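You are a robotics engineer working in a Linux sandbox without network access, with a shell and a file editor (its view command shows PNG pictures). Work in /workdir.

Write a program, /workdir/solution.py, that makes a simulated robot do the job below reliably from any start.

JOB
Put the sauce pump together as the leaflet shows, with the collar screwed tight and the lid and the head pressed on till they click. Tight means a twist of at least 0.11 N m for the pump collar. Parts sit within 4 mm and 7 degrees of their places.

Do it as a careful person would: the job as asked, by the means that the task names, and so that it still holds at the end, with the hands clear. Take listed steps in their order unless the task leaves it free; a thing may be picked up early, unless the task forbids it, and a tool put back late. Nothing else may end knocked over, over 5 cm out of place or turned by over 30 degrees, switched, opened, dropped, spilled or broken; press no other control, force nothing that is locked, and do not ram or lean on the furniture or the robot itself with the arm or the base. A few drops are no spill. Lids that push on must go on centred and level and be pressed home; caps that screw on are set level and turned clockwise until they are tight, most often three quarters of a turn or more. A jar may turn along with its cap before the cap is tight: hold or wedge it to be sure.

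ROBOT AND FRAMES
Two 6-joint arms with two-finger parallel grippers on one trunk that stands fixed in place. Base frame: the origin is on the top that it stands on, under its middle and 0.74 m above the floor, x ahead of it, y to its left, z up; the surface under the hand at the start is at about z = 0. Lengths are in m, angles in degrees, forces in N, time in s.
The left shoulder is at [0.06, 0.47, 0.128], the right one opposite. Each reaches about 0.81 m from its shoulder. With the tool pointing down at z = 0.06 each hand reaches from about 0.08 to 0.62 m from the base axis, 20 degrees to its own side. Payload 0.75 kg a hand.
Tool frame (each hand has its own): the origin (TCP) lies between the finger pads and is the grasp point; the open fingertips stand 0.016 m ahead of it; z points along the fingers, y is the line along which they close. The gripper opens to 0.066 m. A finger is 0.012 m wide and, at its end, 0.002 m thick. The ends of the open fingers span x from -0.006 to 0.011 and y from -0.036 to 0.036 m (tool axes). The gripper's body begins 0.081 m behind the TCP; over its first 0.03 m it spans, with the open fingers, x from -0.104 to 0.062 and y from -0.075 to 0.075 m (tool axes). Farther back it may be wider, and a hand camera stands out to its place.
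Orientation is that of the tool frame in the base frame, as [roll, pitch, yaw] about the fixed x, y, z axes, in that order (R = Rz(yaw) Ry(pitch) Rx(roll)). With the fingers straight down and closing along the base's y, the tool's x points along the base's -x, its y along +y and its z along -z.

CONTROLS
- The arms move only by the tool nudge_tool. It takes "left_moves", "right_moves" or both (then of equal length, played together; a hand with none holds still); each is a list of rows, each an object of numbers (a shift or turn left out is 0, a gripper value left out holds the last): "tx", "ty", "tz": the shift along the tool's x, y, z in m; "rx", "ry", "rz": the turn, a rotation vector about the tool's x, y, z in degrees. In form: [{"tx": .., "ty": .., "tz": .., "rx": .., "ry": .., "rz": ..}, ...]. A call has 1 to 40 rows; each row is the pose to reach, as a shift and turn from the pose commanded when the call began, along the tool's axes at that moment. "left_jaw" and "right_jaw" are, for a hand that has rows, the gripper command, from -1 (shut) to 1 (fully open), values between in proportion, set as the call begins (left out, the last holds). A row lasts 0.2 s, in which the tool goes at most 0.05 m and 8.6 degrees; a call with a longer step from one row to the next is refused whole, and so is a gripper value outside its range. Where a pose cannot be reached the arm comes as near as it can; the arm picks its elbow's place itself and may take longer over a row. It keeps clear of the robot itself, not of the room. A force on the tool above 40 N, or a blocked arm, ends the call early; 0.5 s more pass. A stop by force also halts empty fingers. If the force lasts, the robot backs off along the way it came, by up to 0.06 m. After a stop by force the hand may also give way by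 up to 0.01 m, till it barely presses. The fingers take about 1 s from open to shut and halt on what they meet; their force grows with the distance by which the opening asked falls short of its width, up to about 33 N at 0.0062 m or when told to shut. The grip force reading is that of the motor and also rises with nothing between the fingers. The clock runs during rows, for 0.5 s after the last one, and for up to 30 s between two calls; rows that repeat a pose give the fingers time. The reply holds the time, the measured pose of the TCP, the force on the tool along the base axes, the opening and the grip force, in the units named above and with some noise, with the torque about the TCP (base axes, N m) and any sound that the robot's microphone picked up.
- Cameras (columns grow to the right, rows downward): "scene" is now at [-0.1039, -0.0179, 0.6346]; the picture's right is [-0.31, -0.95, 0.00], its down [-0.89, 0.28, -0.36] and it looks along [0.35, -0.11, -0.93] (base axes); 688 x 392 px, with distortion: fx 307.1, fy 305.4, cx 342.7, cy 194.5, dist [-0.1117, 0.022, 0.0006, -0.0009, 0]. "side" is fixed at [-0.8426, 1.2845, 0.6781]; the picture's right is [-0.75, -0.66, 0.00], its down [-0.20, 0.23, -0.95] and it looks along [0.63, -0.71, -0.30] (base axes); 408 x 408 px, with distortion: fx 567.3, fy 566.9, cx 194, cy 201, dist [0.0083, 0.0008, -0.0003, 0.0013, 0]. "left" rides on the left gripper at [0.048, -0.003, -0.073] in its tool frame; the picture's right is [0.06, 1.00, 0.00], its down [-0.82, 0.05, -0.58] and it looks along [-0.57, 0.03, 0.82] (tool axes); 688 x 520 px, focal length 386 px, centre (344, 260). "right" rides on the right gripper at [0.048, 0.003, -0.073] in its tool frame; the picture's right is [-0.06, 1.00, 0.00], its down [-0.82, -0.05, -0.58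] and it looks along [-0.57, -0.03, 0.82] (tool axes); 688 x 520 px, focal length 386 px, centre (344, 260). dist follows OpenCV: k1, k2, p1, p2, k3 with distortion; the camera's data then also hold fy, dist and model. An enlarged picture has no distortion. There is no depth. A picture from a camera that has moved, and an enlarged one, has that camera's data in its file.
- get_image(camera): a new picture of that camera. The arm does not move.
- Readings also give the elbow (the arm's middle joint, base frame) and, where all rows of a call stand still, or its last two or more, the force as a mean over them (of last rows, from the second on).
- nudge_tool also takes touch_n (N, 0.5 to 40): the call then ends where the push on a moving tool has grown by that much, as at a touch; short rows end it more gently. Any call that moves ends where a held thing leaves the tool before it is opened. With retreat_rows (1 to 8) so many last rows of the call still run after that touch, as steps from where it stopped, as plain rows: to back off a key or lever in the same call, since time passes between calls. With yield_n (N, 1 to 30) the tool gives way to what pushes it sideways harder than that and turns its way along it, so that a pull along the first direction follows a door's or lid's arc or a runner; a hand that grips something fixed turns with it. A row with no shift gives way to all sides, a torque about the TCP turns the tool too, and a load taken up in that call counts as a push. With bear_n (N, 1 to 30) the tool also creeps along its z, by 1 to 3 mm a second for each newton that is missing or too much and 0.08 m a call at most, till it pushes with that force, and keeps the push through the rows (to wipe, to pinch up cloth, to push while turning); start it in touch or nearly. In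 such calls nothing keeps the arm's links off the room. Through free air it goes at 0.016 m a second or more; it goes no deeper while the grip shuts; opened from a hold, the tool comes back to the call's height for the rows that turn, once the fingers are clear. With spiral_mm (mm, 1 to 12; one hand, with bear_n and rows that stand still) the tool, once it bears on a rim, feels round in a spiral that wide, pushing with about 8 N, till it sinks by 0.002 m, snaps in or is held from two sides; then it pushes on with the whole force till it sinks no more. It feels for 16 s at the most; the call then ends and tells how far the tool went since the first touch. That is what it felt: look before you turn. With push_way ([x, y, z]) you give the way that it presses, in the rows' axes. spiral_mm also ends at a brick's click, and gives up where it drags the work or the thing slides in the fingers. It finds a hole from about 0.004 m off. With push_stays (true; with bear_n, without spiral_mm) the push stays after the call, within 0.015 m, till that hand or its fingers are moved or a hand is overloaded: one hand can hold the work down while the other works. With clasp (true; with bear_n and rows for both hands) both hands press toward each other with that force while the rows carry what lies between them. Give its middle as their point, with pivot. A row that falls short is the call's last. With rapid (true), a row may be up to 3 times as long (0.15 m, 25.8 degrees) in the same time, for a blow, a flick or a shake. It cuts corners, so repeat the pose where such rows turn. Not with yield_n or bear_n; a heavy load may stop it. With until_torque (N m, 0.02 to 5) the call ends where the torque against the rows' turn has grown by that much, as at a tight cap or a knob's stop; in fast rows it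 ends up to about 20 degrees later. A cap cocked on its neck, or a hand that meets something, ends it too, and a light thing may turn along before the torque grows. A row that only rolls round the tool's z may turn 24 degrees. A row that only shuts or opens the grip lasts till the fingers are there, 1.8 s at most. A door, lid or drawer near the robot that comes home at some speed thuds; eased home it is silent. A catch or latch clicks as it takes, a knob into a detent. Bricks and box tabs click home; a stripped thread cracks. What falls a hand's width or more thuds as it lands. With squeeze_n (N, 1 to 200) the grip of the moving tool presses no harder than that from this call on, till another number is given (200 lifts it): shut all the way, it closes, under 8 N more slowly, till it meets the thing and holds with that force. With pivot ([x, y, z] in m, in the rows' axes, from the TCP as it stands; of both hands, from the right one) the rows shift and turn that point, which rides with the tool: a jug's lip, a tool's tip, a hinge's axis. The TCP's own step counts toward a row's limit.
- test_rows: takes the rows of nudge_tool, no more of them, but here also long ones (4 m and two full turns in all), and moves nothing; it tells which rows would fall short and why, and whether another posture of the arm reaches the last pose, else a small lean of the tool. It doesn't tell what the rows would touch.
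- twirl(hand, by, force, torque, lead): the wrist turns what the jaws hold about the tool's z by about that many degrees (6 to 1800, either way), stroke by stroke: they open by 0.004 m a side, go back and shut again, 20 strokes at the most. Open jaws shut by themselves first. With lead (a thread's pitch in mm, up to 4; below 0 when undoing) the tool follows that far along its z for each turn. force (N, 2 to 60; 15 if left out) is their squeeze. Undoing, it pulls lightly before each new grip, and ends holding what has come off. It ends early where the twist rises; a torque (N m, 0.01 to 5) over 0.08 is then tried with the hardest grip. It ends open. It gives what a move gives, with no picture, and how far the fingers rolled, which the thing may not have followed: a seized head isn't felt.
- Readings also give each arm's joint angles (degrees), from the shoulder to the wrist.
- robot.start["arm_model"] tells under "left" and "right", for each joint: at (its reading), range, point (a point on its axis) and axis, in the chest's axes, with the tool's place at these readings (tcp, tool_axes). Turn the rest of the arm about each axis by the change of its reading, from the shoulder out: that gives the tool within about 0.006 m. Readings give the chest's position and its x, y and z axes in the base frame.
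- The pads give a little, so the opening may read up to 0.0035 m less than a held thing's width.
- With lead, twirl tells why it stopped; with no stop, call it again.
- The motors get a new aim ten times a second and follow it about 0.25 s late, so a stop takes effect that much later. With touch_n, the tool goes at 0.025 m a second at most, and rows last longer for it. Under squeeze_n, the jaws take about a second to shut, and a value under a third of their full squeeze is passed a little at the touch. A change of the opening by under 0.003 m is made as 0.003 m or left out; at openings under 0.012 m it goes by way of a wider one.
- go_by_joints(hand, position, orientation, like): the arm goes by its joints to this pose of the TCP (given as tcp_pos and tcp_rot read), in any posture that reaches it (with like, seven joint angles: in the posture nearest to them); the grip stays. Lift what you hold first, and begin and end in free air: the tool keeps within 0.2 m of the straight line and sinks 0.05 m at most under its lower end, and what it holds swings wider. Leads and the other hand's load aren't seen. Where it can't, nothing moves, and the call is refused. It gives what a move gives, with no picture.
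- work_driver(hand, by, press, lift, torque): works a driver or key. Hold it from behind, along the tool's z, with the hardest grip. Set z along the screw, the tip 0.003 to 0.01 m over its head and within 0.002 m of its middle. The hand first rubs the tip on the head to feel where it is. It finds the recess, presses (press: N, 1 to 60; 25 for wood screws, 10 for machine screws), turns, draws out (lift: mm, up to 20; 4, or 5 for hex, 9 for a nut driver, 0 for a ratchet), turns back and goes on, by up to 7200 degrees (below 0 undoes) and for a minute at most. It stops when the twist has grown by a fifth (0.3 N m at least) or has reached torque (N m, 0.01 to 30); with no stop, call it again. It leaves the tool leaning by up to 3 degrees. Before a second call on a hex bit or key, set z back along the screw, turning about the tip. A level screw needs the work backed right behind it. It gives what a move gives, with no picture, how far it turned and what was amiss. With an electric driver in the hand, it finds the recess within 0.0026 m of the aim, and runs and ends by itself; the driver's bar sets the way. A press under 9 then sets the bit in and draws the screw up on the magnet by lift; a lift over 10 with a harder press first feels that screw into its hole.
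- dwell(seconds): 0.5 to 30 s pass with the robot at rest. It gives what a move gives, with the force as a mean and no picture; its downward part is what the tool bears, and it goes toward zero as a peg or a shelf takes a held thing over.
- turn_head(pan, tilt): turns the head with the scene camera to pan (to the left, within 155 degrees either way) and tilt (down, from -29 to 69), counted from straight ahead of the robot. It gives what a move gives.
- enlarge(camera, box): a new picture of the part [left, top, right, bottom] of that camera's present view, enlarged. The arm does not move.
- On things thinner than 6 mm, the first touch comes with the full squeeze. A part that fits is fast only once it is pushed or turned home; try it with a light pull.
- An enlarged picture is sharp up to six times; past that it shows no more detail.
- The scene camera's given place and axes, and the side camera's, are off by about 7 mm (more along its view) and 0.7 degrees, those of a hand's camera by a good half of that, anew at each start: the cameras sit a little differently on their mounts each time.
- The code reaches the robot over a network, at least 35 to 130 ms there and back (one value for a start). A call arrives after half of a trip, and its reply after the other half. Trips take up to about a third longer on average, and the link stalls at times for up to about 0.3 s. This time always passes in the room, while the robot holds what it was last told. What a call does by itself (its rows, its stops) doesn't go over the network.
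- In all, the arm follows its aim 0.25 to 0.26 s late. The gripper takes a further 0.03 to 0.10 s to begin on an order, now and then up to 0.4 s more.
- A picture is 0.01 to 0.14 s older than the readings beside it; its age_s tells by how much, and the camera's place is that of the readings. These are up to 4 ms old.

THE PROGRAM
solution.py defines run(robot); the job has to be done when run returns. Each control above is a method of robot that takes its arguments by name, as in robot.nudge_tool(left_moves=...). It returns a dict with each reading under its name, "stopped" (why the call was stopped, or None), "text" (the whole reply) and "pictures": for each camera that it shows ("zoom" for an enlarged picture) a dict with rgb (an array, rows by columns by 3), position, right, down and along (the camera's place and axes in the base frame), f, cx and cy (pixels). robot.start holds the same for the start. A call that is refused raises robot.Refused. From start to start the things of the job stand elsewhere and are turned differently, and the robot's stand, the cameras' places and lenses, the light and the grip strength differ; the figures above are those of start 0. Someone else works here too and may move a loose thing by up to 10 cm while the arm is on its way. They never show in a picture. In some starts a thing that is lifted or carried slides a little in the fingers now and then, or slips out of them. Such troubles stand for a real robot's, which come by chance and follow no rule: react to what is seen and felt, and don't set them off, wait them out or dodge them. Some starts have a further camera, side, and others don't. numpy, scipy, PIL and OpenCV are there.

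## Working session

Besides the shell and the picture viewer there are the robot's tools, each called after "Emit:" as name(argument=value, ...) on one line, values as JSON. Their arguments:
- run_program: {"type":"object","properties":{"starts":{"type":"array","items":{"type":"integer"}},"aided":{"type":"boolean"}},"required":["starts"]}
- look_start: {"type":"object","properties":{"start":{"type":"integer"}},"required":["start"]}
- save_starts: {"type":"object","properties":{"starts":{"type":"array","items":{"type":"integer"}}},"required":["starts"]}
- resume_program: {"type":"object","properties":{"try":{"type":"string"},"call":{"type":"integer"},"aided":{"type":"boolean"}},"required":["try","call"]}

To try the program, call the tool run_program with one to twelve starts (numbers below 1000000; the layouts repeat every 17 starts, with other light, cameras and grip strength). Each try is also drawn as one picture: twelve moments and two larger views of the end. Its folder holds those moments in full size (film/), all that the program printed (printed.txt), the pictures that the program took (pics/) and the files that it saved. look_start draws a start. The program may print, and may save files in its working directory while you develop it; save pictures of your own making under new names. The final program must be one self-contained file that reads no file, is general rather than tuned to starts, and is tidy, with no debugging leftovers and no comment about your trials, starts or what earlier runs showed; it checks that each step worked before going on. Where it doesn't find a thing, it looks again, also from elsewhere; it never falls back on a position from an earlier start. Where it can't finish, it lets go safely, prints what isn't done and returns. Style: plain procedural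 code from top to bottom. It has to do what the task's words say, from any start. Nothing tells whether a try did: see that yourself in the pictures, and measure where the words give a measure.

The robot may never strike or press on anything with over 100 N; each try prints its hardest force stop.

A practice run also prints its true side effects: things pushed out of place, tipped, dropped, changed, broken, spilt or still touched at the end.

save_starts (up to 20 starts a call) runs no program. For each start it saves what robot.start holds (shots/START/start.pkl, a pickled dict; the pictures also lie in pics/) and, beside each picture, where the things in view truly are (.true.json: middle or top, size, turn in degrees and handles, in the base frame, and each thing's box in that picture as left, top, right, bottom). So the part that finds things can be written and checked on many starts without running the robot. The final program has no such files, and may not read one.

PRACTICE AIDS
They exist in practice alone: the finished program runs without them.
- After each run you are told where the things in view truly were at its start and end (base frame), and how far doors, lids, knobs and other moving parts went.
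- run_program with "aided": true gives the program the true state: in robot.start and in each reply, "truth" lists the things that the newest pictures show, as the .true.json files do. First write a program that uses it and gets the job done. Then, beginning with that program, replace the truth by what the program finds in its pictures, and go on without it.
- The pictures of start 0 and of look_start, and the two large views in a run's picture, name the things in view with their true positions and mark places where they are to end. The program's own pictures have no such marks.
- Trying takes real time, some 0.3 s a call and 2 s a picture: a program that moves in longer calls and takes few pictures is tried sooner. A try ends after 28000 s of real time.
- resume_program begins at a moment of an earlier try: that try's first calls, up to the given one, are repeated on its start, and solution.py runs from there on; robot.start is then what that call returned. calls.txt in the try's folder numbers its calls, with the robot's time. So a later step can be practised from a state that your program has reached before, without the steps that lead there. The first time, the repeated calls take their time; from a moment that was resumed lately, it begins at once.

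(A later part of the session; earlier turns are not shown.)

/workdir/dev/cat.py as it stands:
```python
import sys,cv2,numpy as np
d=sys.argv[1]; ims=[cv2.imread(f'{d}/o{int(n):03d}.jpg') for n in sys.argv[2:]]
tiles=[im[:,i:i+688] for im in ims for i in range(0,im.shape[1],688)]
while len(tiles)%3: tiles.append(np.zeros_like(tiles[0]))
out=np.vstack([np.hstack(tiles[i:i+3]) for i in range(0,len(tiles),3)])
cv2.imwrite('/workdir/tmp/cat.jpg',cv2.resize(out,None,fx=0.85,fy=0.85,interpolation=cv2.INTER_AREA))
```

```bash
cd /workdir && cat tmp/s7a.txt tmp/s7b.txt | grep -v " 0$" | cut -c1-200; for s in 0 2; do echo == $s; grep -n -B16 -m1 "recover" runs/020_start$s/log.txt | cut -c1-210; done
```

```text
plunger top chamfer z [611 617 625 631 638 652 659] 0.9
plunger piston r [524 618 663 659 636 591 560] -0.2
plunger low chamfer z [663 666 664 663 659 655 651] -0.5
plunger [(0.0, 0.0), (8.8, 0.0), (10.5, 1.4), (10.5, 25.0), (8.8, 26.0), (6.0, 26.0), (6.0, 98.6), (4.6, 100.0), (0.0, 100.0)]
lid plate [655 672 674 669 661 644 619] -0.2
lid lip r [659 685 687 674 664 648 638] -0.2
lid bore r [661 664 675 687 700 703 695] 0.5
lid [(15.5, 14.0), (49.0, 14.0), (49.0, 0.0), (52.5, 0.0), (52.5, 18.2), (20.0, 18.2), (20.0, 40.0), (16.8, 40.0), (15.5, 38.0), (15.5, 14.0)]
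head [(0.0, 14.0), (6.5, 14.0), (6.5, 0.0), (10.8, 0.0), (10.8, 15.8), (19.0, 15.8), (19.0, 28.0), (15.0, 31.0), (0.0, 31.0)]
barrel top [581 612 641 656 669 674 670] 0.5
barrel r [591 603 643 674 680 623 586] 0.2
barrel lip r [651 656 668 680 690 688 668] 0.2
barrel bore z [660 667 678 690 699 703 697] 0.5
barrel nose z [700 703 703 704 706 709 707] 0.5
barrel [(0.0, 0.0), (12.0, 0.0), (14.7, 3.1), (14.7, 115.7), (19.5, 115.7), (19.5, 118.6), (14.5, 118.6), (14.5, 130.5), (12.2, 130.5), (11.0, 129.0), (11.0, 5.0), (0.0, 5.0)]
collar [(6.8, 32.0), (20.5, 32.0), (20.5, 0.0), (24.8, 0.0), (24.8, 34.0), (22.8, 36.0), (6.8, 36.0), (6.8, 32.0)]
== 0
73- 107/ 164 c88    choose_grasp barrel
74- 107/ 165 c88     -> choose_grasp (right,89) cpu 0.8
75- 112/ 168 c89    drive right n1 push 0 want [ -1.5 143.5 -92.9] short [-3.1 -1.2 -2.7] F [0.9, 0.0, 4.6] w 65.9 q [ 49. -15. 114.  -1.  65.   5.]
76- 112/ 170 c90    obs 14 barrel [67] pot [71] | barrel [-0.5  0.3  0.9] 1.1 | right [1.1 2.  0.9] 0.5 | pot [0.3 0.6 0. ] 0.0 err [ 1.1 -0.4  1. ]
77- 112/ 170 c90    choose_grasp barrel (right)
78- 112/ 171 c90     -> choose_grasp (right,89) cpu 0.6
79- 112/ 171 c90    close_on right barrel 89
80- 114/ 172 c91     jaws {'right_jaw': 0.33} 0.047 0.044
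81- 116/ 173 c92     settle right [-1.1  0.1 -9.8] 0.7 -> [ 1.1 -1.3  1.2] 0.3 in 1
82- 119/ 176 c94     settle right [  7.2   4.9 -33.7] 0.3 -> [-0.2  0.9  1.4] 0.6 in 2
83- 119/ 178 c95     obs 15 barrel [79 56] pot [73 69] | barrel [-0.1 -0.3  0.8] 0.3 | right [-0.4  0.3  1.2] 0.2 | pot [-0.1  0.2  0. ] 0.0 err [ 1.2 -0.9  1.8]
84- 119/ 179 c95     settle right [-0.2  0.2  1.1] 0.7 -> [-0.2  0.2  1.1] 0.7 in 0
85- 122/ 180 c96     jaws {'right_jaw': -1.0, 'squeeze_n': 200} 0.047 0.0275
86- 122/ 180 c96    lift barrel
87- 124/ 182 c97        TEXT nudge_tool ['stopped in row 7 (right hand): the held thing left the tool; the commanded pose is now the measured one'] stopped in row 7 (right hand): the held thing left the tool; t
88- 124/ 182 c97     !! SETBACK the right arm was stopped: stopped in row 7 (right hand): the held thing left the tool; the commanded pose is now the measured one
89: 124/ 182 c97  recover
== 2
35-  38/  63 c37     settle left [-0.3  0.6  1.5] 0.5 -> [-0.3  0.6  1.5] 0.5 in 0
36-  40/  64 c38     jaws {'left_jaw': -1.0, 'squeeze_n': 200} 0.0378 0.066
37-  40/  64 c38    lift lid
38-  42/  66 c39     settle left [ 0.   0.  46.9] 0.0 -> [ 0.3 -0.7  1.8] 0.1 in 1
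39-  42/  68 c40    obs 5 lid [59] pot [45] | lid [-0.8  1.3 -0.1] 0.3 | left [-0.3  0.2 -0.4] 0.1 | pot [0.1 0.1 0. ] 0.0 err [ 0.6  0.3 -0.4]
40-  42/  68 c40   insert lid
41-  50/  75 c41    drive left n2 push 0 want [-121.6 -160.4   89.4] short [ 0.4  1.  -4.7] F [-3.2, 16.5, -5.9] w 37.8 q [-77.  37.  44.   0.  99. 148.]
42-  55/  80 c42    drive right n1 push 0 want [ -86.3  221.4 -116.8] short [ 1.7 -0.2  0.4] F [1.6, 0.0, 4.0] w 66.0 q [  46.  -19.  139.   72.   43. -100.]
43-  55/  80 c42    line_up lid (left,scene,right)
44-  55/  92 c45     obs 6 lid [51 64 59] pot [ 0 68 63] | lid [-2.2  3.8 -4.1] 1.8 | left [-1.6  3.4 -0.1] 0.6 | right [2.1 3.2 1.9] 0.7 | pot [-0.4 -0.5  0. ] 0.0 err [-0.2 -0.1  0.6]
45-  63/  99 c48     settle left [  3.   -3.3 -13.6] 1.9 -> [ 0.9 -0.9  2. ] 0.4 in 3
46-  63/ 114 c51     obs 7 lid [51 75 62] pot [ 0 73 62] | lid [-0.2  0.2  0.7] 0.5 | left [-0.1  0.3  0.7] 0.5 | right [-0.2 -0.7  0.3] 0.3 | pot [-0.1  0.1  0. ] 0.0 err [-0.6 -0.1  0.7]
47-  74/ 124 c57     settle left [ 1.  -1.1 -5.7] 0.8 -> [-0.2  0.2  1.9] 0.7 in 6
48-  74/ 130 c60     obs 8 lid [51 74 66] pot [63 74 91] | lid [-0.   0.   0.2] 0.1 | left [-0.1  0.1  0.2] 0.2 | right [ 0.1 -0.   0.1] 0.2 | pot [-0.1  0.1  0. ] 0.0 err [-0.4 -0.6  0.4]
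49-  74/ 130 c60    sink lid 0.007
50-  80/ 135 c62     !! SETBACK the lid does not go in
51:  80/ 135 c62  recover
```

```bash
cd /workdir && grep -v -E "jaws|choose_grasp" runs/020_start7/log.txt | grep -B22 -A3 -m1 "passed its limit" | cut -c1-230; echo; grep -v -E "jaws|choose_grasp" runs/020_start3/log.txt | grep -B12 -A3 -m1 "passed its limit" | cut -c1-230
```

```text
 272/ 412 c194       truth lid [0.158, -0.034, 0.125] yaw -14.0 tilt 0
 272/ 412 c194    drive right n1 push 0 want [12.7 -4.  -4.5] short [11.6 -3.5 -4.4] F [-3.3, 13.7, 9.2] w 17.0 q [67. 21. 68. 16. 98. 69.]
 272/ 413 c195    obs 31 pot [39] pot [39] | pot [0.6 0.7 0. ] 0.0 | right [-0.1  0.1 -0.2] 0.1 err [0.8 4.7 0. ]
 274/ 416 c196       truth pot [0.159, -0.033, 0.06] yaw -42.0 tilt 1
 274/ 416 c196       truth barrel [0.16, -0.034, 0.131] yaw 102.0 tilt 6
 274/ 416 c196       truth lid [0.16, -0.034, 0.125] yaw -16.0 tilt 1
 274/ 416 c196    drive right n1 push 0 want [12.2 -2.9 -4.2] short [ 9.3 -2.7 -4.4] F [-12.0, -2.8, 8.3] w 17.0 q [67. 21. 67. 16. 98. 69.]
 274/ 418 c197    obs 32 pot [40] pot [40] | pot [1.4 0.6 0. ] 0.0 | right [-0.5 -0.1 -0.6] 0.2 err [ 1.2  4.3 -1. ]
 274/ 419 c198    obs 33 ball [15] pot [9] |  err [  4.    0.  -34.8]
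 274/ 420 c198    -> is_seated True cpu 1.9
 274/ 420 c198  install spring
 274/ 420 c198   survey
 279/ 424 c199       truth pot [0.286, -0.175, 0.059] yaw -57.0 tilt 0
 279/ 424 c199       truth barrel [0.289, -0.353, 0.218] yaw 130.0 tilt 23
 279/ 424 c199       truth plunger [0.089, -0.298, 0.058] yaw -110.0 tilt 0
 279/ 424 c199       truth lid [0.286, -0.175, 0.124] yaw -31.0 tilt 0
 279/ 424 c199    drive right n1 push 0 want [ 110.9 -328.    84.6] short [-4.  14.4 -4. ] F [4.4, 3.8, 5.1] w 20.8 q [ 25. -22. 100.   0. 100.   0.]
 279/ 434 c208    find works board True 0.62 [ 151.1 -272.6    4. ] lean 0
 279/ 435 c208    find pot True 0.25 [ 287.2 -169.    59. ] lean 0 true [0.286, -0.175, 0.059] 0
 279/ 436 c208    find plunger True 0.71 [  90.4 -293.6   58. ] lean 0 true [0.089, -0.298, 0.058] 0
 279/ 436 c208   fetch spring
 288/ 445 c209       truth barrel [0.126, -0.157, 0.066] yaw -130.0 tilt 13
 288/ 445 c209       TEXT nudge_tool ['stops so far: 1, the hardest at 55 N', 'stopped in row 23 (right hand): the force on the tool passed its limit at 55 N (the readings are from after the stop); the commanded pose is now the me
 288/ 445 c209    !! SETBACK the right arm was stopped: stopped in row 23 (right hand): the force on the tool passed its limit at 55 N (the readings are from after the stop); the commanded pose is now the measured one
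 288/ 445 c209  recover
 290/ 447 c210      TEXT dwell ['stops so far: 1, the hardest at 55 N'] None

 214/ 345 c145   drive right n1 push 0 want [-26.3  73.3 -24.5] short [1.  1.1 7. ] F [-1.5, -12.1, -3.9] w 65.9 q [ 82.  16.  76. -17.  86. -97.]
 214/ 347 c146   obs 23 pot [74] pot [74] | pot [ 0.  -0.3  0. ] 0.0 | right [-0.6  1.   1.3] 0.7 err [ 8.1 -3.1 -0. ]
 214/ 349 c147   obs 24 barrel [43] pot [94] | barrel [-0.2 -0.  -0.3] 0.0 | right [-0.2 -0.1 -0.3] 0.3 | pot [0.6 0.2 0. ] 0.0 err [-2.  -0.5  0.8]
 214/ 349 c147  install ball
 214/ 349 c147   survey
 216/ 351 c148    drive left n1 push 0 want [-0.4 -4.3 -2.2] short [-0.7 -1.3  1.4] F [-4.3, 2.7, -4.7] w 36.3 q [-25. -22. 100.   0. 100.   0.]
 223/ 355 c149    drive right n1 push 0 want [ 102.5 -332.2   98.3] short [-0.3 -1.  -6.4] F [6.0, 3.1, 5.0] w 65.9 q [ 25. -22. 100.   0. 100.   0.]
 223/ 364 c158   fetch ball
 229/ 368 c159    drive right n1 push 0 want [ -24.2  170.3 -227.3] short [1.  0.3 3.8] F [1.5, 1.6, 3.1] w 65.9 q [ 54.   4. 117.   0.  59.  -6.]
 229/ 370 c160    obs 25 ball [50] pot [66] | ball [1.1 0.9 0.1] 0.0 | right [-1.6 -0.9  0.7] 0.3 | pot [-0.  1.  0.] 0.0 err [-1.1 -2.7 -0.4]
 229/ 371 c160    close_on right ball 429
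 233/ 374 c162     settle right [ 5.6  2.4 -4.2] 1.0 -> [1.  0.1 0.1] 0.3 in 1
 241/ 381 c167        TEXT nudge_tool ['stops so far: 1, the hardest at 40 N', 'stopped in row 4 (right hand): the force on the tool passed its limit at 40 N (the readings are from after the stop); the commanded pose is now the me
 241/ 381 c167     !! SETBACK the right arm was stopped: stopped in row 4 (right hand): the force on the tool passed its limit at 40 N (the readings are from after the stop); the commanded pose is now the measured one
 241/ 381 c167  recover
 243/ 383 c168      TEXT dwell ['stops so far: 1, the hardest at 40 N'] None
```

```bash
cd /workdir && cat > dev/lg <<'E'
#!/bin/bash
# usage: lg RUN FROMCALL TOCALL [exclude-regex] [width]
awk -v a=$2 -v b=$3 '{ if (match($0,/ c[0-9]+ /)) c=substr($0,RSTART+2,RLENGTH-3)+0; if (c>=a && c<=b) print }' /workdir/runs/$1/log.txt | grep -v -E "${4:-jaws|choose_grasp}" | sed -E 's/^ *[0-9]+\/ *[0-9]+ //; s/ +/ /g; s/\[ /[/g; s/\(the readings.*//; s/; the commanded.*//' | cut -c1-${5:-170}
E
chmod +x dev/lg; dev/lg 020_start7 100 194 "jaws|choose_grasp|survey" | tail -62
```

```text
c101 settle right [0. 0. 53.9] 0.0 -> [1.8 0. 1. ] 0.1 in 1
c102 obs 12 barrel [63] pot [0] | barrel [-0.5 -0.3 -0.6] 0.5 err [-3.2 -0.2 1.3]
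c102 insert barrel
c104 drive right n2 push 0 want [-91.4 413.6 226. ] short [-2.3 -0.2 5.3] F [-4.7, -8.1, -2.6] w 27.3 q [51. 4. 99. 77. 81. -101.]
c105 drive left n1 push 0 want [-81. -298.1 -46. ] short [-3.7 -0.4 4.3] F [-0.5, 1.3, 3.4] w 48.3 q [-57. -5. 102. -36. 62. 25.]
c105 line_up barrel (right,scene,left)
c108 obs 13 barrel [69 78 77] pot [0 73 67] | barrel [-0.3 0.5 0.8] 0.2 | left [-1.1 -1.7 1.5] 0.5 | right [0.3 0.1 0.8] 0.4 | pot [0. 0.1 0. ] 0.0 err [-0.6 0.7 1. ]
c111 settle right [-1.4 1.1 -10.2] 1.1 -> [-0.4 -1.1 -0.2] 0.3 in 3
c114 obs 14 barrel [68 74 78] pot [0 74 67] | barrel [0.2 -0.1 -0.3] 0.1 | left [-0.1 0.1 0. ] 0.1 | right [0.1 -0. -0.3] 0.1 | pot [-0.1 -0.1 0. ] 0.0 err [-1. 0.7 0.8]
c115 settle right [-0.6 -1.1 -6.9] 0.3 -> [0.4 -0.2 -1.4] 0.9 in 1
c118 obs 15 barrel [67 74 82] pot [0 74 67] | barrel [0.1 -0.2 0.1] 0.0 | left [0. 0. 0.2] 0.1 | right [0.2 -0.3 0.1] 0.1 | pot [-0.1 0. 0. ] 0.0 err [-0.3 0.4 0.3]
c118 sink barrel 0.007
c122 obs 16 barrel [68 70 80] pot [0 73 69] | barrel [-0.3 0. -0. ] 0.1 | left [-0. 0.1 -0.1] 0.1 | right [-0.1 -0.2 -0. ] 0.1 | pot [-0.1 -0. 0. ] 0.0 err [-0.5 0.4 0.5]
c122 sink barrel 0.029
c126 obs 17 barrel [67 64 78] pot [0 73 70] | barrel [-0.2 -0.1 0.7] 0.0 | left [0. -0.1 -0.1] 0.1 | right [-0.3 0.1 0.7] 0.0 | pot [-0. 0. 0.] 0.0 err [-0.5 0.3 0.8]
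c126 sink barrel 0.050
c130 obs 18 barrel [66 66 70] pot [0 73 70] | barrel [0.1 -0.2 0. ] 0.1 | left [-0.1 0. 0.1] 0.1 | right [0.1 -0. 0. ] 0.1 | pot [0. -0.1 0. ] 0.0 err [-1.1 0.3 1.6]
c130 sink barrel 0.072
c134 obs 19 barrel [67 66 56] pot [0 71 72] | barrel [-0.2 0.1 0.1] 0.1 | left [0.1 -0.2 -0. ] 0.1 | right [-0.3 0.4 0.1] 0.2 | pot [-0. -0.1 0. ] 0.0 err [-0.2 0.6 0.9]
c134 sink barrel 0.094
c138 obs 20 barrel [62 66 53] pot [60 73 70] | barrel [-0.6 -0.3 -0.1] 0.2 | left [0.1 0.5 -0.1] 0.1 | right [0.5 -1.4 -0.3] 0.3 | pot [-0.2 0.3 0. ] 0.0 err [-1. 0.1 0.7
c138 sink barrel 0.115
c141 is_seated barrel
c143 obs 21 barrel [69 63] pot [79 67] | barrel [-0.4 0. 0.5] 0.2 | right [-0.2 0.9 0.4] 0.7 | pot [0.1 -0.2 0. ] 0.0 err [-0.9 0.2 1. ]
c143 -> is_seated True cpu 2.6
c144 drive left n1 push 0 want [83.6 296.9 48.8] short [2.6 1.2 0.8] F [-0.4, -0.5, -4.0] w 48.3 q [-25. -22. 100. 0. 100. 0.]
c145 drive right n3 push 0 want [-62. 24.6 30.9] short [0. -0.5 -3.5] F [0.3, 2.3, -3.2] w 36.1 q [87. 7. 88. -15. 76. -120.]
c146 obs 22 pot [79] pot [79] | pot [-0.1 0.3 0. ] 0.0 | right [0.9 -1.1 -0.7] 1.2 err [1. 5.6 0. ]
c147 obs 23 barrel [49] pot [95] | barrel [-0. -0.2 -0. ] 0.0 | right [0.2 -0. 0.5] 0.5 | pot [-0.5 0. 0. ] 0.0 err [-0.4 -0. 1. ]
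c147 install ball
c148 drive left n1 push 0 want [2.1 0.9 -0.3] short [-1.3 0.1 2.3] F [-4.2, 3.2, -5.8] w 48.3 q [-25. -22. 100. 0. 100. 0.]
c149 drive right n1 push 0 want [152.1 -321. 83.2] short [-0.5 0.6 -4.2] F [6.2, 3.7, 5.5] w 36.1 q [25. -22. 100. 0. 100. 0.]
c158 fetch ball
c159 drive right n1 push 0 want [-125.6 149.1 -225. ] short [-0.5 -0.5 -0.5] F [1.2, 1.0, 3.6] w 36.1 q [69. -8. 131. 0. 57. -6.]
c160 obs 24 ball [52] pot [71] | ball [-0.7 -0.5 0. ] 0.0 | right [1.2 -1.7 -0.7] 0.6 | pot [0.1 1.7 0. ] 0.0 err [-0.3 -2.6 -0.5]
c160 close_on right ball 525
c162 settle right [-1.4 0.8 -8. ] 0.4 -> [2.5 -0.2 0.5] 0.7 in 1
c163 settle right [2.5 -0.2 -35.5] 0.7 -> [1.4 -0.5 -0.5] 0.4 in 1
c164 obs 25 ball [0 55] pot [0 56] | ball [0.8 0.7 -0.2] 0.0 | right [0.2 1.5 -1.6] 0.9 | pot [-0.3 2.2 0. ] 0.0 err [0.8 -4.1 -0.7]
c167 settle right [2. -1.4 0.8] 1.0 -> [0.3 -0.5 0.5] 1.1 in 3
c168 lift ball
c169 settle right [0. 0. 47.2] 0.0 -> [0.7 2.2 1.7] 0.5 in 1
c170 obs 26 ball [59] pot [70] | ball [2.3 3.9 -6.6] 0.5 | right [0.3 -1.3 0.1] 0.5 | pot [0.3 0.4 0. ] 0.0 err [2.5 0.1 -7.8]
c170 insert ball
c171 drive right n2 push 0 want [-2.3 187.7 138.4] short [3.2 0.2 2.5] F [-1.8, -12.9, -4.3] w 11.8 q [78. 17. 71. -0. 91. 3.]
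c172 drive left n1 push 0 want [-85. -275. -49.5] short [-5.2 -1.1 0.1] F [1.7, -0.5, 4.0] w 48.3 q [-52. -11. 113. -50. 56. 41.]
c172 line_up ball (right,scene,left)
c175 obs 27 ball [81 0 86] pot [67 77 64] | ball [-2.6 -4.5 6.6] 1.1 | left [-0.8 -1.4 1.4] 0.5 | right [-1.1 0.8 -1.2] 1.1 | pot [0.1 -3.9 0. ] 0.0 err [0.3 0. 1.3]
c177 settle right [5.1 1.5 -17.5] 2.3 -> [-0. -1.2 -1.2] 0.7 in 2
c180 obs 28 ball [85 0 82] pot [65 77 65] | ball [0.1 0.2 -0.2] 0.2 | left [0.2 0.2 0.1] 0.1 | right [0.1 0.2 -0.1] 0.2 | pot [0.1 -0.2 0. ] 0.0 err [-0.4 0.9 1.7]
c184 settle right [-0.1 -1.6 -8. ] 0.6 -> [0.3 -0.3 -0.4] 0.4 in 4
c187 obs 29 ball [88 0 85] pot [67 79 63] | ball [-0.1 -0. -0.2] 0.1 | left [0. -0. 0.] 0.0 | right [-0.2 -0.1 -0.1] 0.1 | pot [0.1 -0.1 0. ] 0.0 err [-0.1 0.6 1. ]
c187 sink ball 0.007
c189 TEXT nudge_tool ['heard: thud'] None
c190 truth barrel [0.157, -0.036, 0.137] yaw 174.0 tilt 0
c190 is_seated ball
c191 drive left n1 push 0 want [79.3 276. 51.8] short [3. -0.4 2.5] F [0.1, -1.9, -6.2] w 48.3 q [-25. -22. 100. 0. 100. 0.]
c192 truth barrel [0.157, -0.035, 0.131] yaw 104.0 tilt 5
c192 drive right n1 push 0 want [25.8 -9.4 -11.6] short [12.9 -4.5 -4.2] F [-6.9, -4.0, -0.7] w 16.8 q [67. 21. 67. 16. 98. 69.]
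c193 obs 30 pot [38] pot [38] | pot [-0.2 -0.5 0. ] 0.0 | right [0. -1. 0.3] 0.8 err [1.2 5. 0. ]
c194 truth lid [0.158, -0.034, 0.125] yaw -14.0 tilt 0
c194 drive right n1 push 0 want [12.7 -4. -4.5] short [11.6 -3.5 -4.4] F [-3.3, 13.7, 9.2] w 17.0 q [67. 21. 68. 16. 98. 69.]
```

```bash
cd /workdir && dev/lg 020_start3 160 260 "jaws|choose_grasp|survey|drive|TEXT|recover|install|fetch" | head -40; python3 dev/cat.py runs/020_start3 25 26 27
```

```text
c160 obs 25 ball [50] pot [66] | ball [1.1 0.9 0.1] 0.0 | right [-1.6 -0.9 0.7] 0.3 | pot [-0. 1. 0.] 0.0 err [-1.1 -2.7 -0.4]
c160 close_on right ball 429
c162 settle right [5.6 2.4 -4.2] 1.0 -> [1. 0.1 0.1] 0.3 in 1
c167 !! SETBACK the right arm was stopped: stopped in row 4 (right hand): the force on the tool passed its limit at 40 N 
c182 obs 26 ball [45] pot [0] | ball [1. 1.7 0.2] 0.0 | right [-1. 0.2 0.8] 0.8 err [-1.6 -1.4 -0.2]
c182 close_on right ball 429
c184 settle right [0.5 1.1 -9.6] 0.7 -> [2.1 -0.4 0.9] 0.4 in 1
c187 !! SETBACK the right arm was stopped: stopped in row 4 (right hand): the force on the tool passed its limit at 40 N 
c202 obs 27 ball [44] pot [0] | ball [0.7 1.5 0.4] 0.0 | right [-1.4 0. 1.7] 0.4 err [-1.5 -1.2 0.2]
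c202 close_on right ball 429
c204 settle right [0.5 -1.1 -11.3] 0.4 -> [-0. 0. 1.2] 0.3 in 1
c207 !! SETBACK the right arm was stopped: stopped in row 5 (right hand): the force on the tool passed its limit at 40 N 
c222 obs 28 ball [44] pot [0] | ball [0.9 1.3 0.2] 0.0 | right [-0.9 0.5 -0.1] 0.7 err [-1.8 -0.7 0.4]
c222 close_on right ball 429
c224 settle right [-1.3 -2.6 -8.1] 0.3 -> [1.2 0.3 0.9] 0.1 in 1
c229 !! SETBACK the right arm was stopped: stopped in row 4 (right hand): the force on the tool passed its limit at 40 N 
c244 obs 29 ball [43] pot [0] | ball [0.3 0.4 0.3] 0.0 | right [-0.1 1. 0.5] 0.2 err [-1.2 -0.9 0.7]
c244 close_on right ball 429
c246 settle right [-0.9 -3.1 -8.7] 0.4 -> [0.2 0. 0.6] 0.4 in 1
c247 settle right [0.2 0. -35.4] 0.4 -> [0.3 -0.2 -2.1] 0.4 in 1
c248 obs 30 ball [0 47] pot [0 0] | ball [-0.7 0.1 -0. ] 0.0 | right [-0.9 0.5 0.8] 0.6 err [-1.9 -0.8 0.7]
c255 !! SETBACK the right arm was stopped: stopped in row 4 (right hand): the force on the tool passed its limit at 40 N 
```

View /workdir/tmp/cat.jpg

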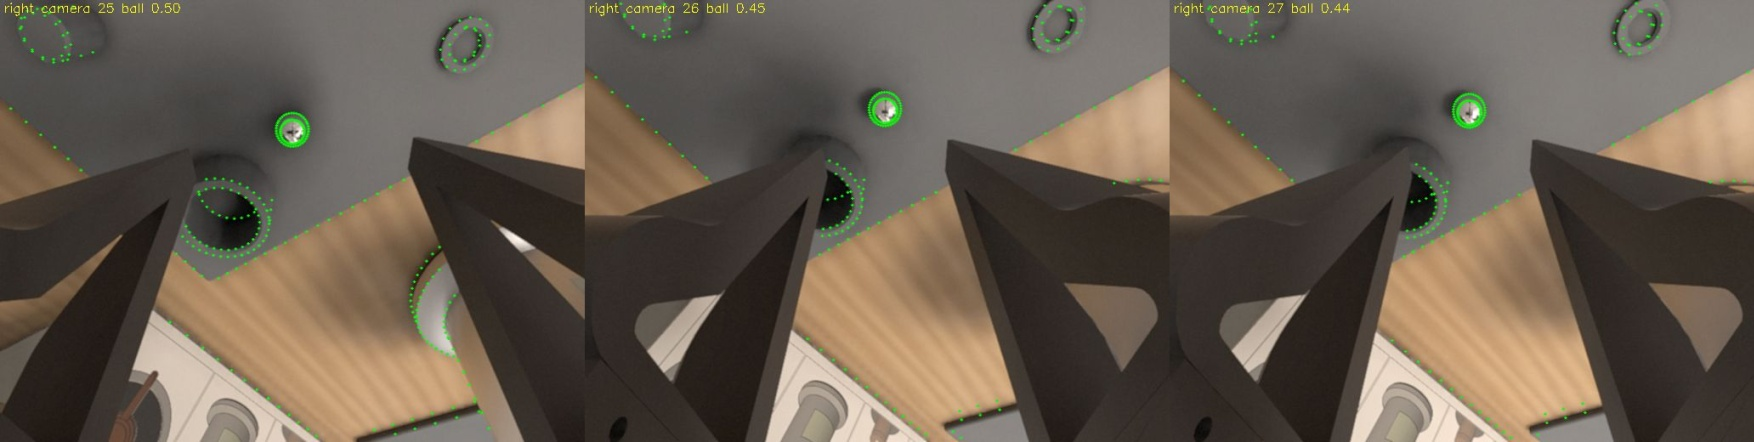

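```bash
cd /workdir; wc -l src/*.py dev/*.py; cat src/00_head.py src/10_geometry.py src/20_arm.py
```

```text
    23 src/00_head.py
   220 src/10_geometry.py
    80 src/20_arm.py
   257 src/30_vision.py
   170 src/40_find.py
   170 src/50_motion.py
    85 src/55_paths.py
   211 src/60_look.py
   155 src/70_grasp.py
   124 src/80_take.py
   186 src/85_insert.py
    84 src/90_run.py
    84 dev/ba.py
    85 dev/base0.py
     6 dev/cat.py
    14 dev/data.py
    92 dev/dbg.py
     9 dev/ed.py
    10 dev/err.py
    30 dev/err2.py
    53 dev/fing.py
    16 dev/fric.py
  1765 dev/sol.py
    49 dev/spr.py
    22 dev/t1.py
    39 dev/t2.py
    24 dev/t3.py
     7 dev/t4.py
    26 dev/t5.py
    25 dev/t6.py
    13 dev/t7.py
     8 dev/t8.py
    15 dev/t9.py
    36 dev/tools.py
   177 dev/vis0.py
    21 dev/x1.py
    28 dev/x2.py
     6 dev/x3.py
    35 dev/x4.py
  4460 total
"""Puts the sauce pump together: lid, barrel, ball, spring, plunger, collar, head.

Every thing has a shape model whose edges are fitted to the pictures. The fitted poses give the grasps,
the obstacles for the arms and the corrections with which a held part is lined up with its place.
Lengths are in metres and angles in radians, except in tables marked mm or degrees.
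"""
import cv2
import numpy as np
from numpy.linalg import inv, norm
from scipy.sparse.csgraph import dijkstra
from scipy.spatial.distance import cdist
from scipy.spatial.transform import Rotation

MM = 0.001
DEG = np.pi / 180
UP = np.array([0.0, 0.0, 1.0])
RNG = np.random.default_rng(0)


class Setback(Exception):
    """A step did not work out and has to be begun again."""


# ---------------------------------------------------------------- poses

FRAMES = {}  # name -> (name of the parent or None, pose in the parent)


def pose(place=(0, 0, 0), axes=np.eye(3)):
    place, axes = np.asarray(place, float), np.asarray(axes, float)
    T = np.zeros(np.broadcast_shapes(place.shape[:-1], axes.shape[:-2]) + (4, 4))
    T[..., :3, :3], T[..., :3, 3], T[..., 3, 3] = axes, place, 1
    return T


def spin(axis, angle):
    """Rotations about the x (0), y (1) or z (2) axis."""
    R = np.zeros(np.shape(angle) + (3, 3))
    i, j = (axis + 1) % 3, (axis + 2) % 3
    R[..., axis, axis] = 1
    R[..., i, i] = R[..., j, j] = np.cos(angle)
    R[..., j, i], R[..., i, j] = np.sin(angle), -np.sin(angle)
    return R


def apply(T, points):
    points = np.asarray(points, float)
    return points @ np.swapaxes(T[..., :3, :3], -1, -2) + (T[..., None, :3, 3] if points.ndim > 1 else T[..., :3, 3])


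def unit(v):
    return v / (norm(v, axis=-1, keepdims=True) + 1e-12)


def shifted(T, twist):
    return pose(T[:3, 3] + twist[:3], Rotation.from_rotvec(twist[3:]).as_matrix() @ T[:3, :3])


def twist_between(A, B):
    return np.r_[B[:3, 3] - A[:3, 3], Rotation.from_matrix(B[:3, :3] @ A[:3, :3].T).as_rotvec()]


def lean(T):
    return np.arccos(np.clip(T[2, 2], -1, 1))


def grid(*axes):
    return [a.ravel() for a in np.meshgrid(*axes, indexing='ij')]


def world(name):
    return np.eye(4) if name is None else world(FRAMES[name][0]) @ FRAMES[name][1]


def put(name, T, parent=None):
    FRAMES[name] = parent, inv(world(parent)) @ T


def ancestry(name):
    return [] if name is None else [name] + ancestry(FRAMES[name][0])


# ---------------------------------------------------------------- shapes

def turned(*profile, at=(0, 0, 0)):
    """A solid of revolution from its outline in (radius, height), in mm."""
    return np.array(at) * MM, np.array(profile) * MM


def cup(outer, inner, height, at):
    return turned((0, 0), (outer, 0), (outer, height), (inner, height), (inner, 0.5), (0, 0.5), at=at)


def peg(radius, height, at):
    return turned((0, 0), (radius, 0), (radius, height - 1), (radius - 1, height), (0, height), at=at)


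SOLIDS = {
    'pot': [turned((0, 0), (62.1, 0), (62.1, 12), (48, 18), (48, 118), (45, 118), (45, 18.6), (0, 18.6))],
    'lid': [turned((15, 14), (49, 14), (49, 0), (52.5, 0), (52.5, 18.4), (20, 18.4), (20, 40), (17, 40), (15, 38),
                   (15, 14))],
    'barrel': [turned((0, 0), (12, 0), (14.5, 2.6), (14.5, 115.7), (19.5, 115.7), (19.5, 118.6), (14.5, 118.6),
                      (14.5, 130), (12, 130), (11, 128), (11, 5), (0, 5))],
    'ball': [turned(*[(6.5 * np.sin(a), -6.5 * np.cos(a)) for a in np.linspace(0, np.pi, 7)])],
    'spring': [turned((0, 0), (10.2, 0), (10.2, 75), (0, 75))],
    'plunger': [turned((0, 0), (8.8, 0), (10.7, 1.9), (10.7, 24.1), (8.8, 26), (6, 26), (6, 98.6), (4.6, 100),
                       (0, 100))],
    'collar': [turned((6.75, 32), (20.5, 32), (20.5, 0), (24.8, 0), (24.8, 34), (22.8, 36), (6.75, 36), (6.75, 32))],
    'head': [turned((0, 14), (6.5, 14), (6.5, 0), (10.8, 0), (10.8, 15.8), (19, 15.8), (19, 28), (15, 31), (0, 31))],
    'works board': [cup(19.5, 15.5, 25, (60, 40, 8)), peg(7, 25, (60, -40, 8)), cup(8.5, 5.5, 2, (-50, 40, 8)),
                    cup(15.7, 12.2, 18, (-50, -40, 8))],
    'cap board': [peg(5.3, 10, (-45, -42, 8))],
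    'pole': [turned((0, -20), (57, -20), (57, 25), (28, 60), (24, 520), (0, 520))],
    'left base': [turned((0, 0), (112, 0), (112, 25), (75, 40), (75, 150), (0, 150))],
    'right base': [turned((0, 0), (112, 0), (112, 25), (75, 40), (75, 150), (0, 150))],
}
BOXES = {  # lowest and highest corner
    'works board': np.array([(-110, -80, 0), (110, 80, 8)]) * MM,
    'cap board': np.array([(-125, -80, 0), (125, 80, 8)]) * MM,
    'leaflet': np.array([(0, -210, 0), (2, 210, 297)]) * MM,
}
BOARDS = ('works board', 'cap board')
FIXED = ('pole', 'left base', 'right base')
SHAPES = list({**SOLIDS, **BOXES})
SPOUT = np.c_[np.interp(np.arange(11), [0, 8, 10], [21, 57.6, 63.9]), np.zeros(11),
              np.interp(np.arange(11), [0, 8, 10], [21.9, 20.9, 9])] * MM
SPOUT_RADIUS = 4.4 * MM
COIL = np.linspace(-5.5, 5.5, 11 * 14)
HELIX = np.c_[9.45 * np.cos(2 * np.pi * COIL), 9.45 * np.sin(2 * np.pi * COIL),
              np.interp(COIL, [-5.5, -4.5, 4.5, 5.5], [1.1, 2.6, 72.4, 73.9])] * MM


def skin(name):
    """Points that cover the outside of a thing."""
    if name in BOXES:
        return np.c_[tuple(grid(*[np.linspace(a, b, 2 + int((b - a) / 0.04)) for a, b in BOXES[name].T]))]
    points = [SPOUT] if name == 'head' else []
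    at, profile = SOLIDS[name][0]
    for a, b in zip(profile, profile[1:]):
        for r, z in np.linspace(a, b, 2 + int(norm(b - a) / 0.02)) if b[1] > a[1] else ():
            angle = np.linspace(0, 2 * np.pi, 6 + int(r / 0.004), endpoint=False)
            points.append(np.c_[r * np.cos(angle), r * np.sin(angle), np.full(len(angle), z)])
    return np.vstack(points)


SKIN = {name: skin(name) for name in SHAPES}
MIDDLE = {name: (SKIN[name].min(0) + SKIN[name].max(0)) / 2 for name in SHAPES}
SIZE = {name: norm(SKIN[name] - MIDDLE[name], axis=1).max() for name in SHAPES}


def present(skip=()):
    return [name for name in SHAPES if name in FRAMES and name not in skip]


def family(name):
    """The things that a frame carries, with itself if it is a thing."""
    return [other for other in present() if name in ancestry(other)]


def solid_distance(profile, P):
    """Signed distance of points from a solid of revolution."""
    a, d = profile[:-1], np.diff(profile, axis=0)
    r, z = np.hypot(P[:, :1], P[:, 1:2]) - a[:, 0], P[:, 2:] - a[:, 1]
    t = np.clip((r * d[:, 0] + z * d[:, 1]) / (d * d).sum(1), 0, 1)
    crossed = ((z >= 0) != (z >= d[:, 1])) & (r < z * d[:, 0] / (d[:, 1] + 1e-12))
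    return np.hypot(r - t * d[:, 0], z - t * d[:, 1]).min(1) * (1 - 2 * (crossed.sum(1) % 2))


def thing_distance(name, P):
    """Signed distance of points from a thing, both in its own frame; the slab of a board is left out."""
    distance = np.full(len(P), 1.0)
    for at, profile in SOLIDS.get(name, ()):
        distance = np.minimum(distance, solid_distance(profile, P - at))
    if name == 'head':
        distance = np.minimum(distance, cdist(P, SPOUT).min(1) - SPOUT_RADIUS)
    return box_distance(BOXES[name], P) if name == 'leaflet' else distance


def box_distance(box, P):
    out = np.maximum(box[0] - P, P - box[1])
    return norm(out.clip(0), axis=-1) + out.max(-1).clip(None, 0)


def floor_distance(P):
    """Distance of points from the table and the boards on it."""
    distance = P[..., 2]
    for name in set(BOARDS) & set(FRAMES):
        distance = np.minimum(distance, box_distance(BOXES[name], apply(inv(world(name)), P)))
    return distance


def solid_hides(profile, P, eye):
    (r0, z0), (r1, z1) = profile[:-1].T, profile[1:].T
    flat, d = np.abs(z1 - z0) < 1e-6, eye - P
    with np.errstate(all='ignore'):
        t = (z0 - P[:, 2:]) / d[:, 2:]
        r = np.hypot(P[:, :1] + t * d[:, :1], P[:, 1:2] + t * d[:, 1:2])
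        hit = flat & (t > 1e-4) & (t < 1) & ((r - r0) * (r - r1) < 0)
        slope = (r1 - r0) / (z1 - z0)
        m, n = r0 + slope * (P[:, 2:] - z0), slope * d[:, 2:]
        a, b, c = ((u[:, :2] * v[:, :2]).sum(1, keepdims=True) - w for u, v, w in
                   ((d, d, n * n), (P, d, m * n), (P, P, m * m)))
        for sign in (1, -1):
            t = (sign * np.sqrt(b * b - a * c) - b) / a
            z = P[:, 2:] + t * d[:, 2:]
            hit |= ~flat & (t > 1e-4) & (t < 1) & ((z - z0) * (z - z1) < 0)
    return hit.any(1)


def box_hides(box, P, eye):
    t = (box[:, None] - P) / (eye - P + 1e-12)
    return t.min(0).max(1).clip(0) < t.max(0).min(1).clip(None, 1)


def line_distance(centres, P, eye):
    """Distance of each centre (last axis) from the lines between the points and the eye."""
    d, c = P - eye, centres - eye
    length2, dot = (d * d).sum(-1)[..., None], d @ np.swapaxes(c, -1, -2)
    t = np.clip(dot / length2, 0, 1)
    return np.sqrt(np.abs((c * c).sum(-1)[..., None, :] - 2 * t * dot + t * t * length2))


def hidden(P, eye, skip=()):
    """Which points a thing or an arm hides from the eye."""
    out = np.zeros(len(P), bool)
    for name in present(skip):
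        T = world(name)
        near = ~out & (line_distance(apply(T, MIDDLE[name][None]), P, eye)[:, 0] < SIZE[name] + 0.005)
        if near.any():
            local, source = apply(inv(T), P[near]), apply(inv(T), eye)
            hits = [solid_hides(profile, local - at, source - at) for at, profile in SOLIDS.get(name, ())]
            if name in BOXES:
                hits.append(box_hides(BOXES[name], local, source))
            if name == 'head':
                hits.append((line_distance(SPOUT, local, source) < SPOUT_RADIUS).any(1))
            out[near] = np.any(hits, 0)
    for hand in set(ARMS) - set(skip):
        centres, radii = arm_spheres(hand, ARMS[hand]['q'], ARMS[hand]['width'], world(hand))
        radii = np.where(norm(centres - eye, axis=1) < radii + 0.012, 0, radii + 0.0015)
        out[~out] = (line_distance(centres, P[~out], eye) < radii).any(1)
    return out


# ---------------------------------------------------------------- arm model

SIDE = {'left': 1, 'right': -1}
OTHER = {'left': 'right', 'right': 'left'}
LOWEST = np.array([-150, -60, 29, -168, 20, -168]) * DEG
HIGHEST = np.array([150, 66, 165, 168, 122, 168]) * DEG
FULL_WIDTH = 0.066
ARMS = {}  # hand -> joints, opening, and what is known of the errors of its readings


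def finger_spheres():
    rows = []
    for z, radius, count in ((13.5, 2.3, 3), (9.5, 2.3, 3), (5, 2.7, 3), (0, 3.2, 3), (-5.5, 3.7, 3), (-12, 4.5, 3),
                             (-19, 5.4, 3), (-27, 6.5, 3), (-36, 8.5, 3), (-48, 12, 3), (-66, 17, 2)):
        back = min(15.7 - z, 70)
        rows += [(x, radius, z, radius) for x in np.linspace(radius - 1.5 - 0.22 * back, 9.5 + 0.25 * back - radius, count)]
    return np.array(rows) * MM


FINGER = finger_spheres()
PALM = np.array([(x, y, -91, 22) for x in (-12, 12) for y in (-58, -29, 0, 29, 58)] +
                [(-80, 0, -116, 32), (-45, 0, -115, 20), (51, 0, -76, 15), (0, 0, -125, 36), (0, 0, -162, 36)]) * MM
FINGER_COUNT = 2 * len(FINGER)


def shoulder_of(hand):
    return [0.06, 0.47 * SIDE[hand], 0.128] + ARMS[hand]['errors'][6:9]


def links(hand, q):
    """The bend of the upper arm, the elbow, the wrist and the pose of the tool."""
    upper = spin(2, q[..., 0]) @ spin(1, q[..., 1])
    lower = upper @ spin(1, q[..., 2])
    axes = lower @ spin(2, q[..., 3]) @ spin(1, q[..., 4]) @ spin(2, q[..., 5])
    bend = shoulder_of(hand) + 0.3 * upper[..., 2]
    elbow = bend + 0.06 * upper[..., 0]
    wrist = elbow + 0.3 * lower[..., 2]
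    return bend, elbow, wrist, pose(wrist + 0.2 * axes[..., 2], axes)


def forward(hand, q):
    return links(hand, np.asarray(q))[3]


def inverse(hand, T):
    """The joints for poses of the tool, with the elbow up and the wrist unflipped; past their range if out of reach."""
    d = T[..., :3, 3] - 0.2 * T[..., :3, 2] - shoulder_of(hand)
    span, upper = norm(d, axis=-1), np.hypot(0.06, 0.3)
    waist, slope = np.arctan2(d[..., 1], d[..., 0]), np.arccos(d[..., 2] / span)
    shoulder = slope - np.arccos(np.clip((upper ** 2 + span ** 2 - 0.09) / (2 * upper * span), -1, 1)) - np.arctan2(0.06, 0.3)
    forearm = slope + np.arccos(np.clip((0.09 + span ** 2 - upper ** 2) / (0.6 * span), -1, 1))
    M = np.swapaxes(spin(2, waist) @ spin(1, forearm), -1, -2) @ T[..., :3, :3]
    return np.stack([waist, shoulder, forearm - shoulder, np.arctan2(M[..., 1, 2], M[..., 0, 2]),
                     np.arccos(M[..., 2, 2].clip(-1, 1)), np.arctan2(M[..., 2, 1], -M[..., 2, 0])], -1)


def jacobian(hand, q):
    T = forward(hand, q)
    return np.array([twist_between(T, forward(hand, q + 1e-6 * e)) for e in np.eye(6)]).T / 1e-6


def joint_margin(q):
    return np.minimum(q - LOWEST, HIGHEST - q).min(-1)


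def hand_spheres(width):
    finger = FINGER + [0, width / 2, 0, 0]
    return np.vstack([finger, finger * [1, -1, 1, 1], PALM])


def arm_spheres(hand, q, width, tool=None):
    """Centres and radii of spheres that fill the fingers, the palm and the links, in that order."""
    bend, elbow, wrist, T = links(hand, q)
    own = hand_spheres(width)
    forearm = [elbow + t * (wrist - elbow) for t in np.linspace(0, 1, 7)]
    upper = [bend + t * (shoulder_of(hand) - bend) for t in (0, 0.2, 0.4)]
    centres = np.concatenate([apply(T if tool is None else tool, own[:, :3]), np.stack(forearm + upper, -2)], -2)
    return centres, np.r_[own[:, 3], np.full(7, 0.045), np.full(3, 0.03)]
```

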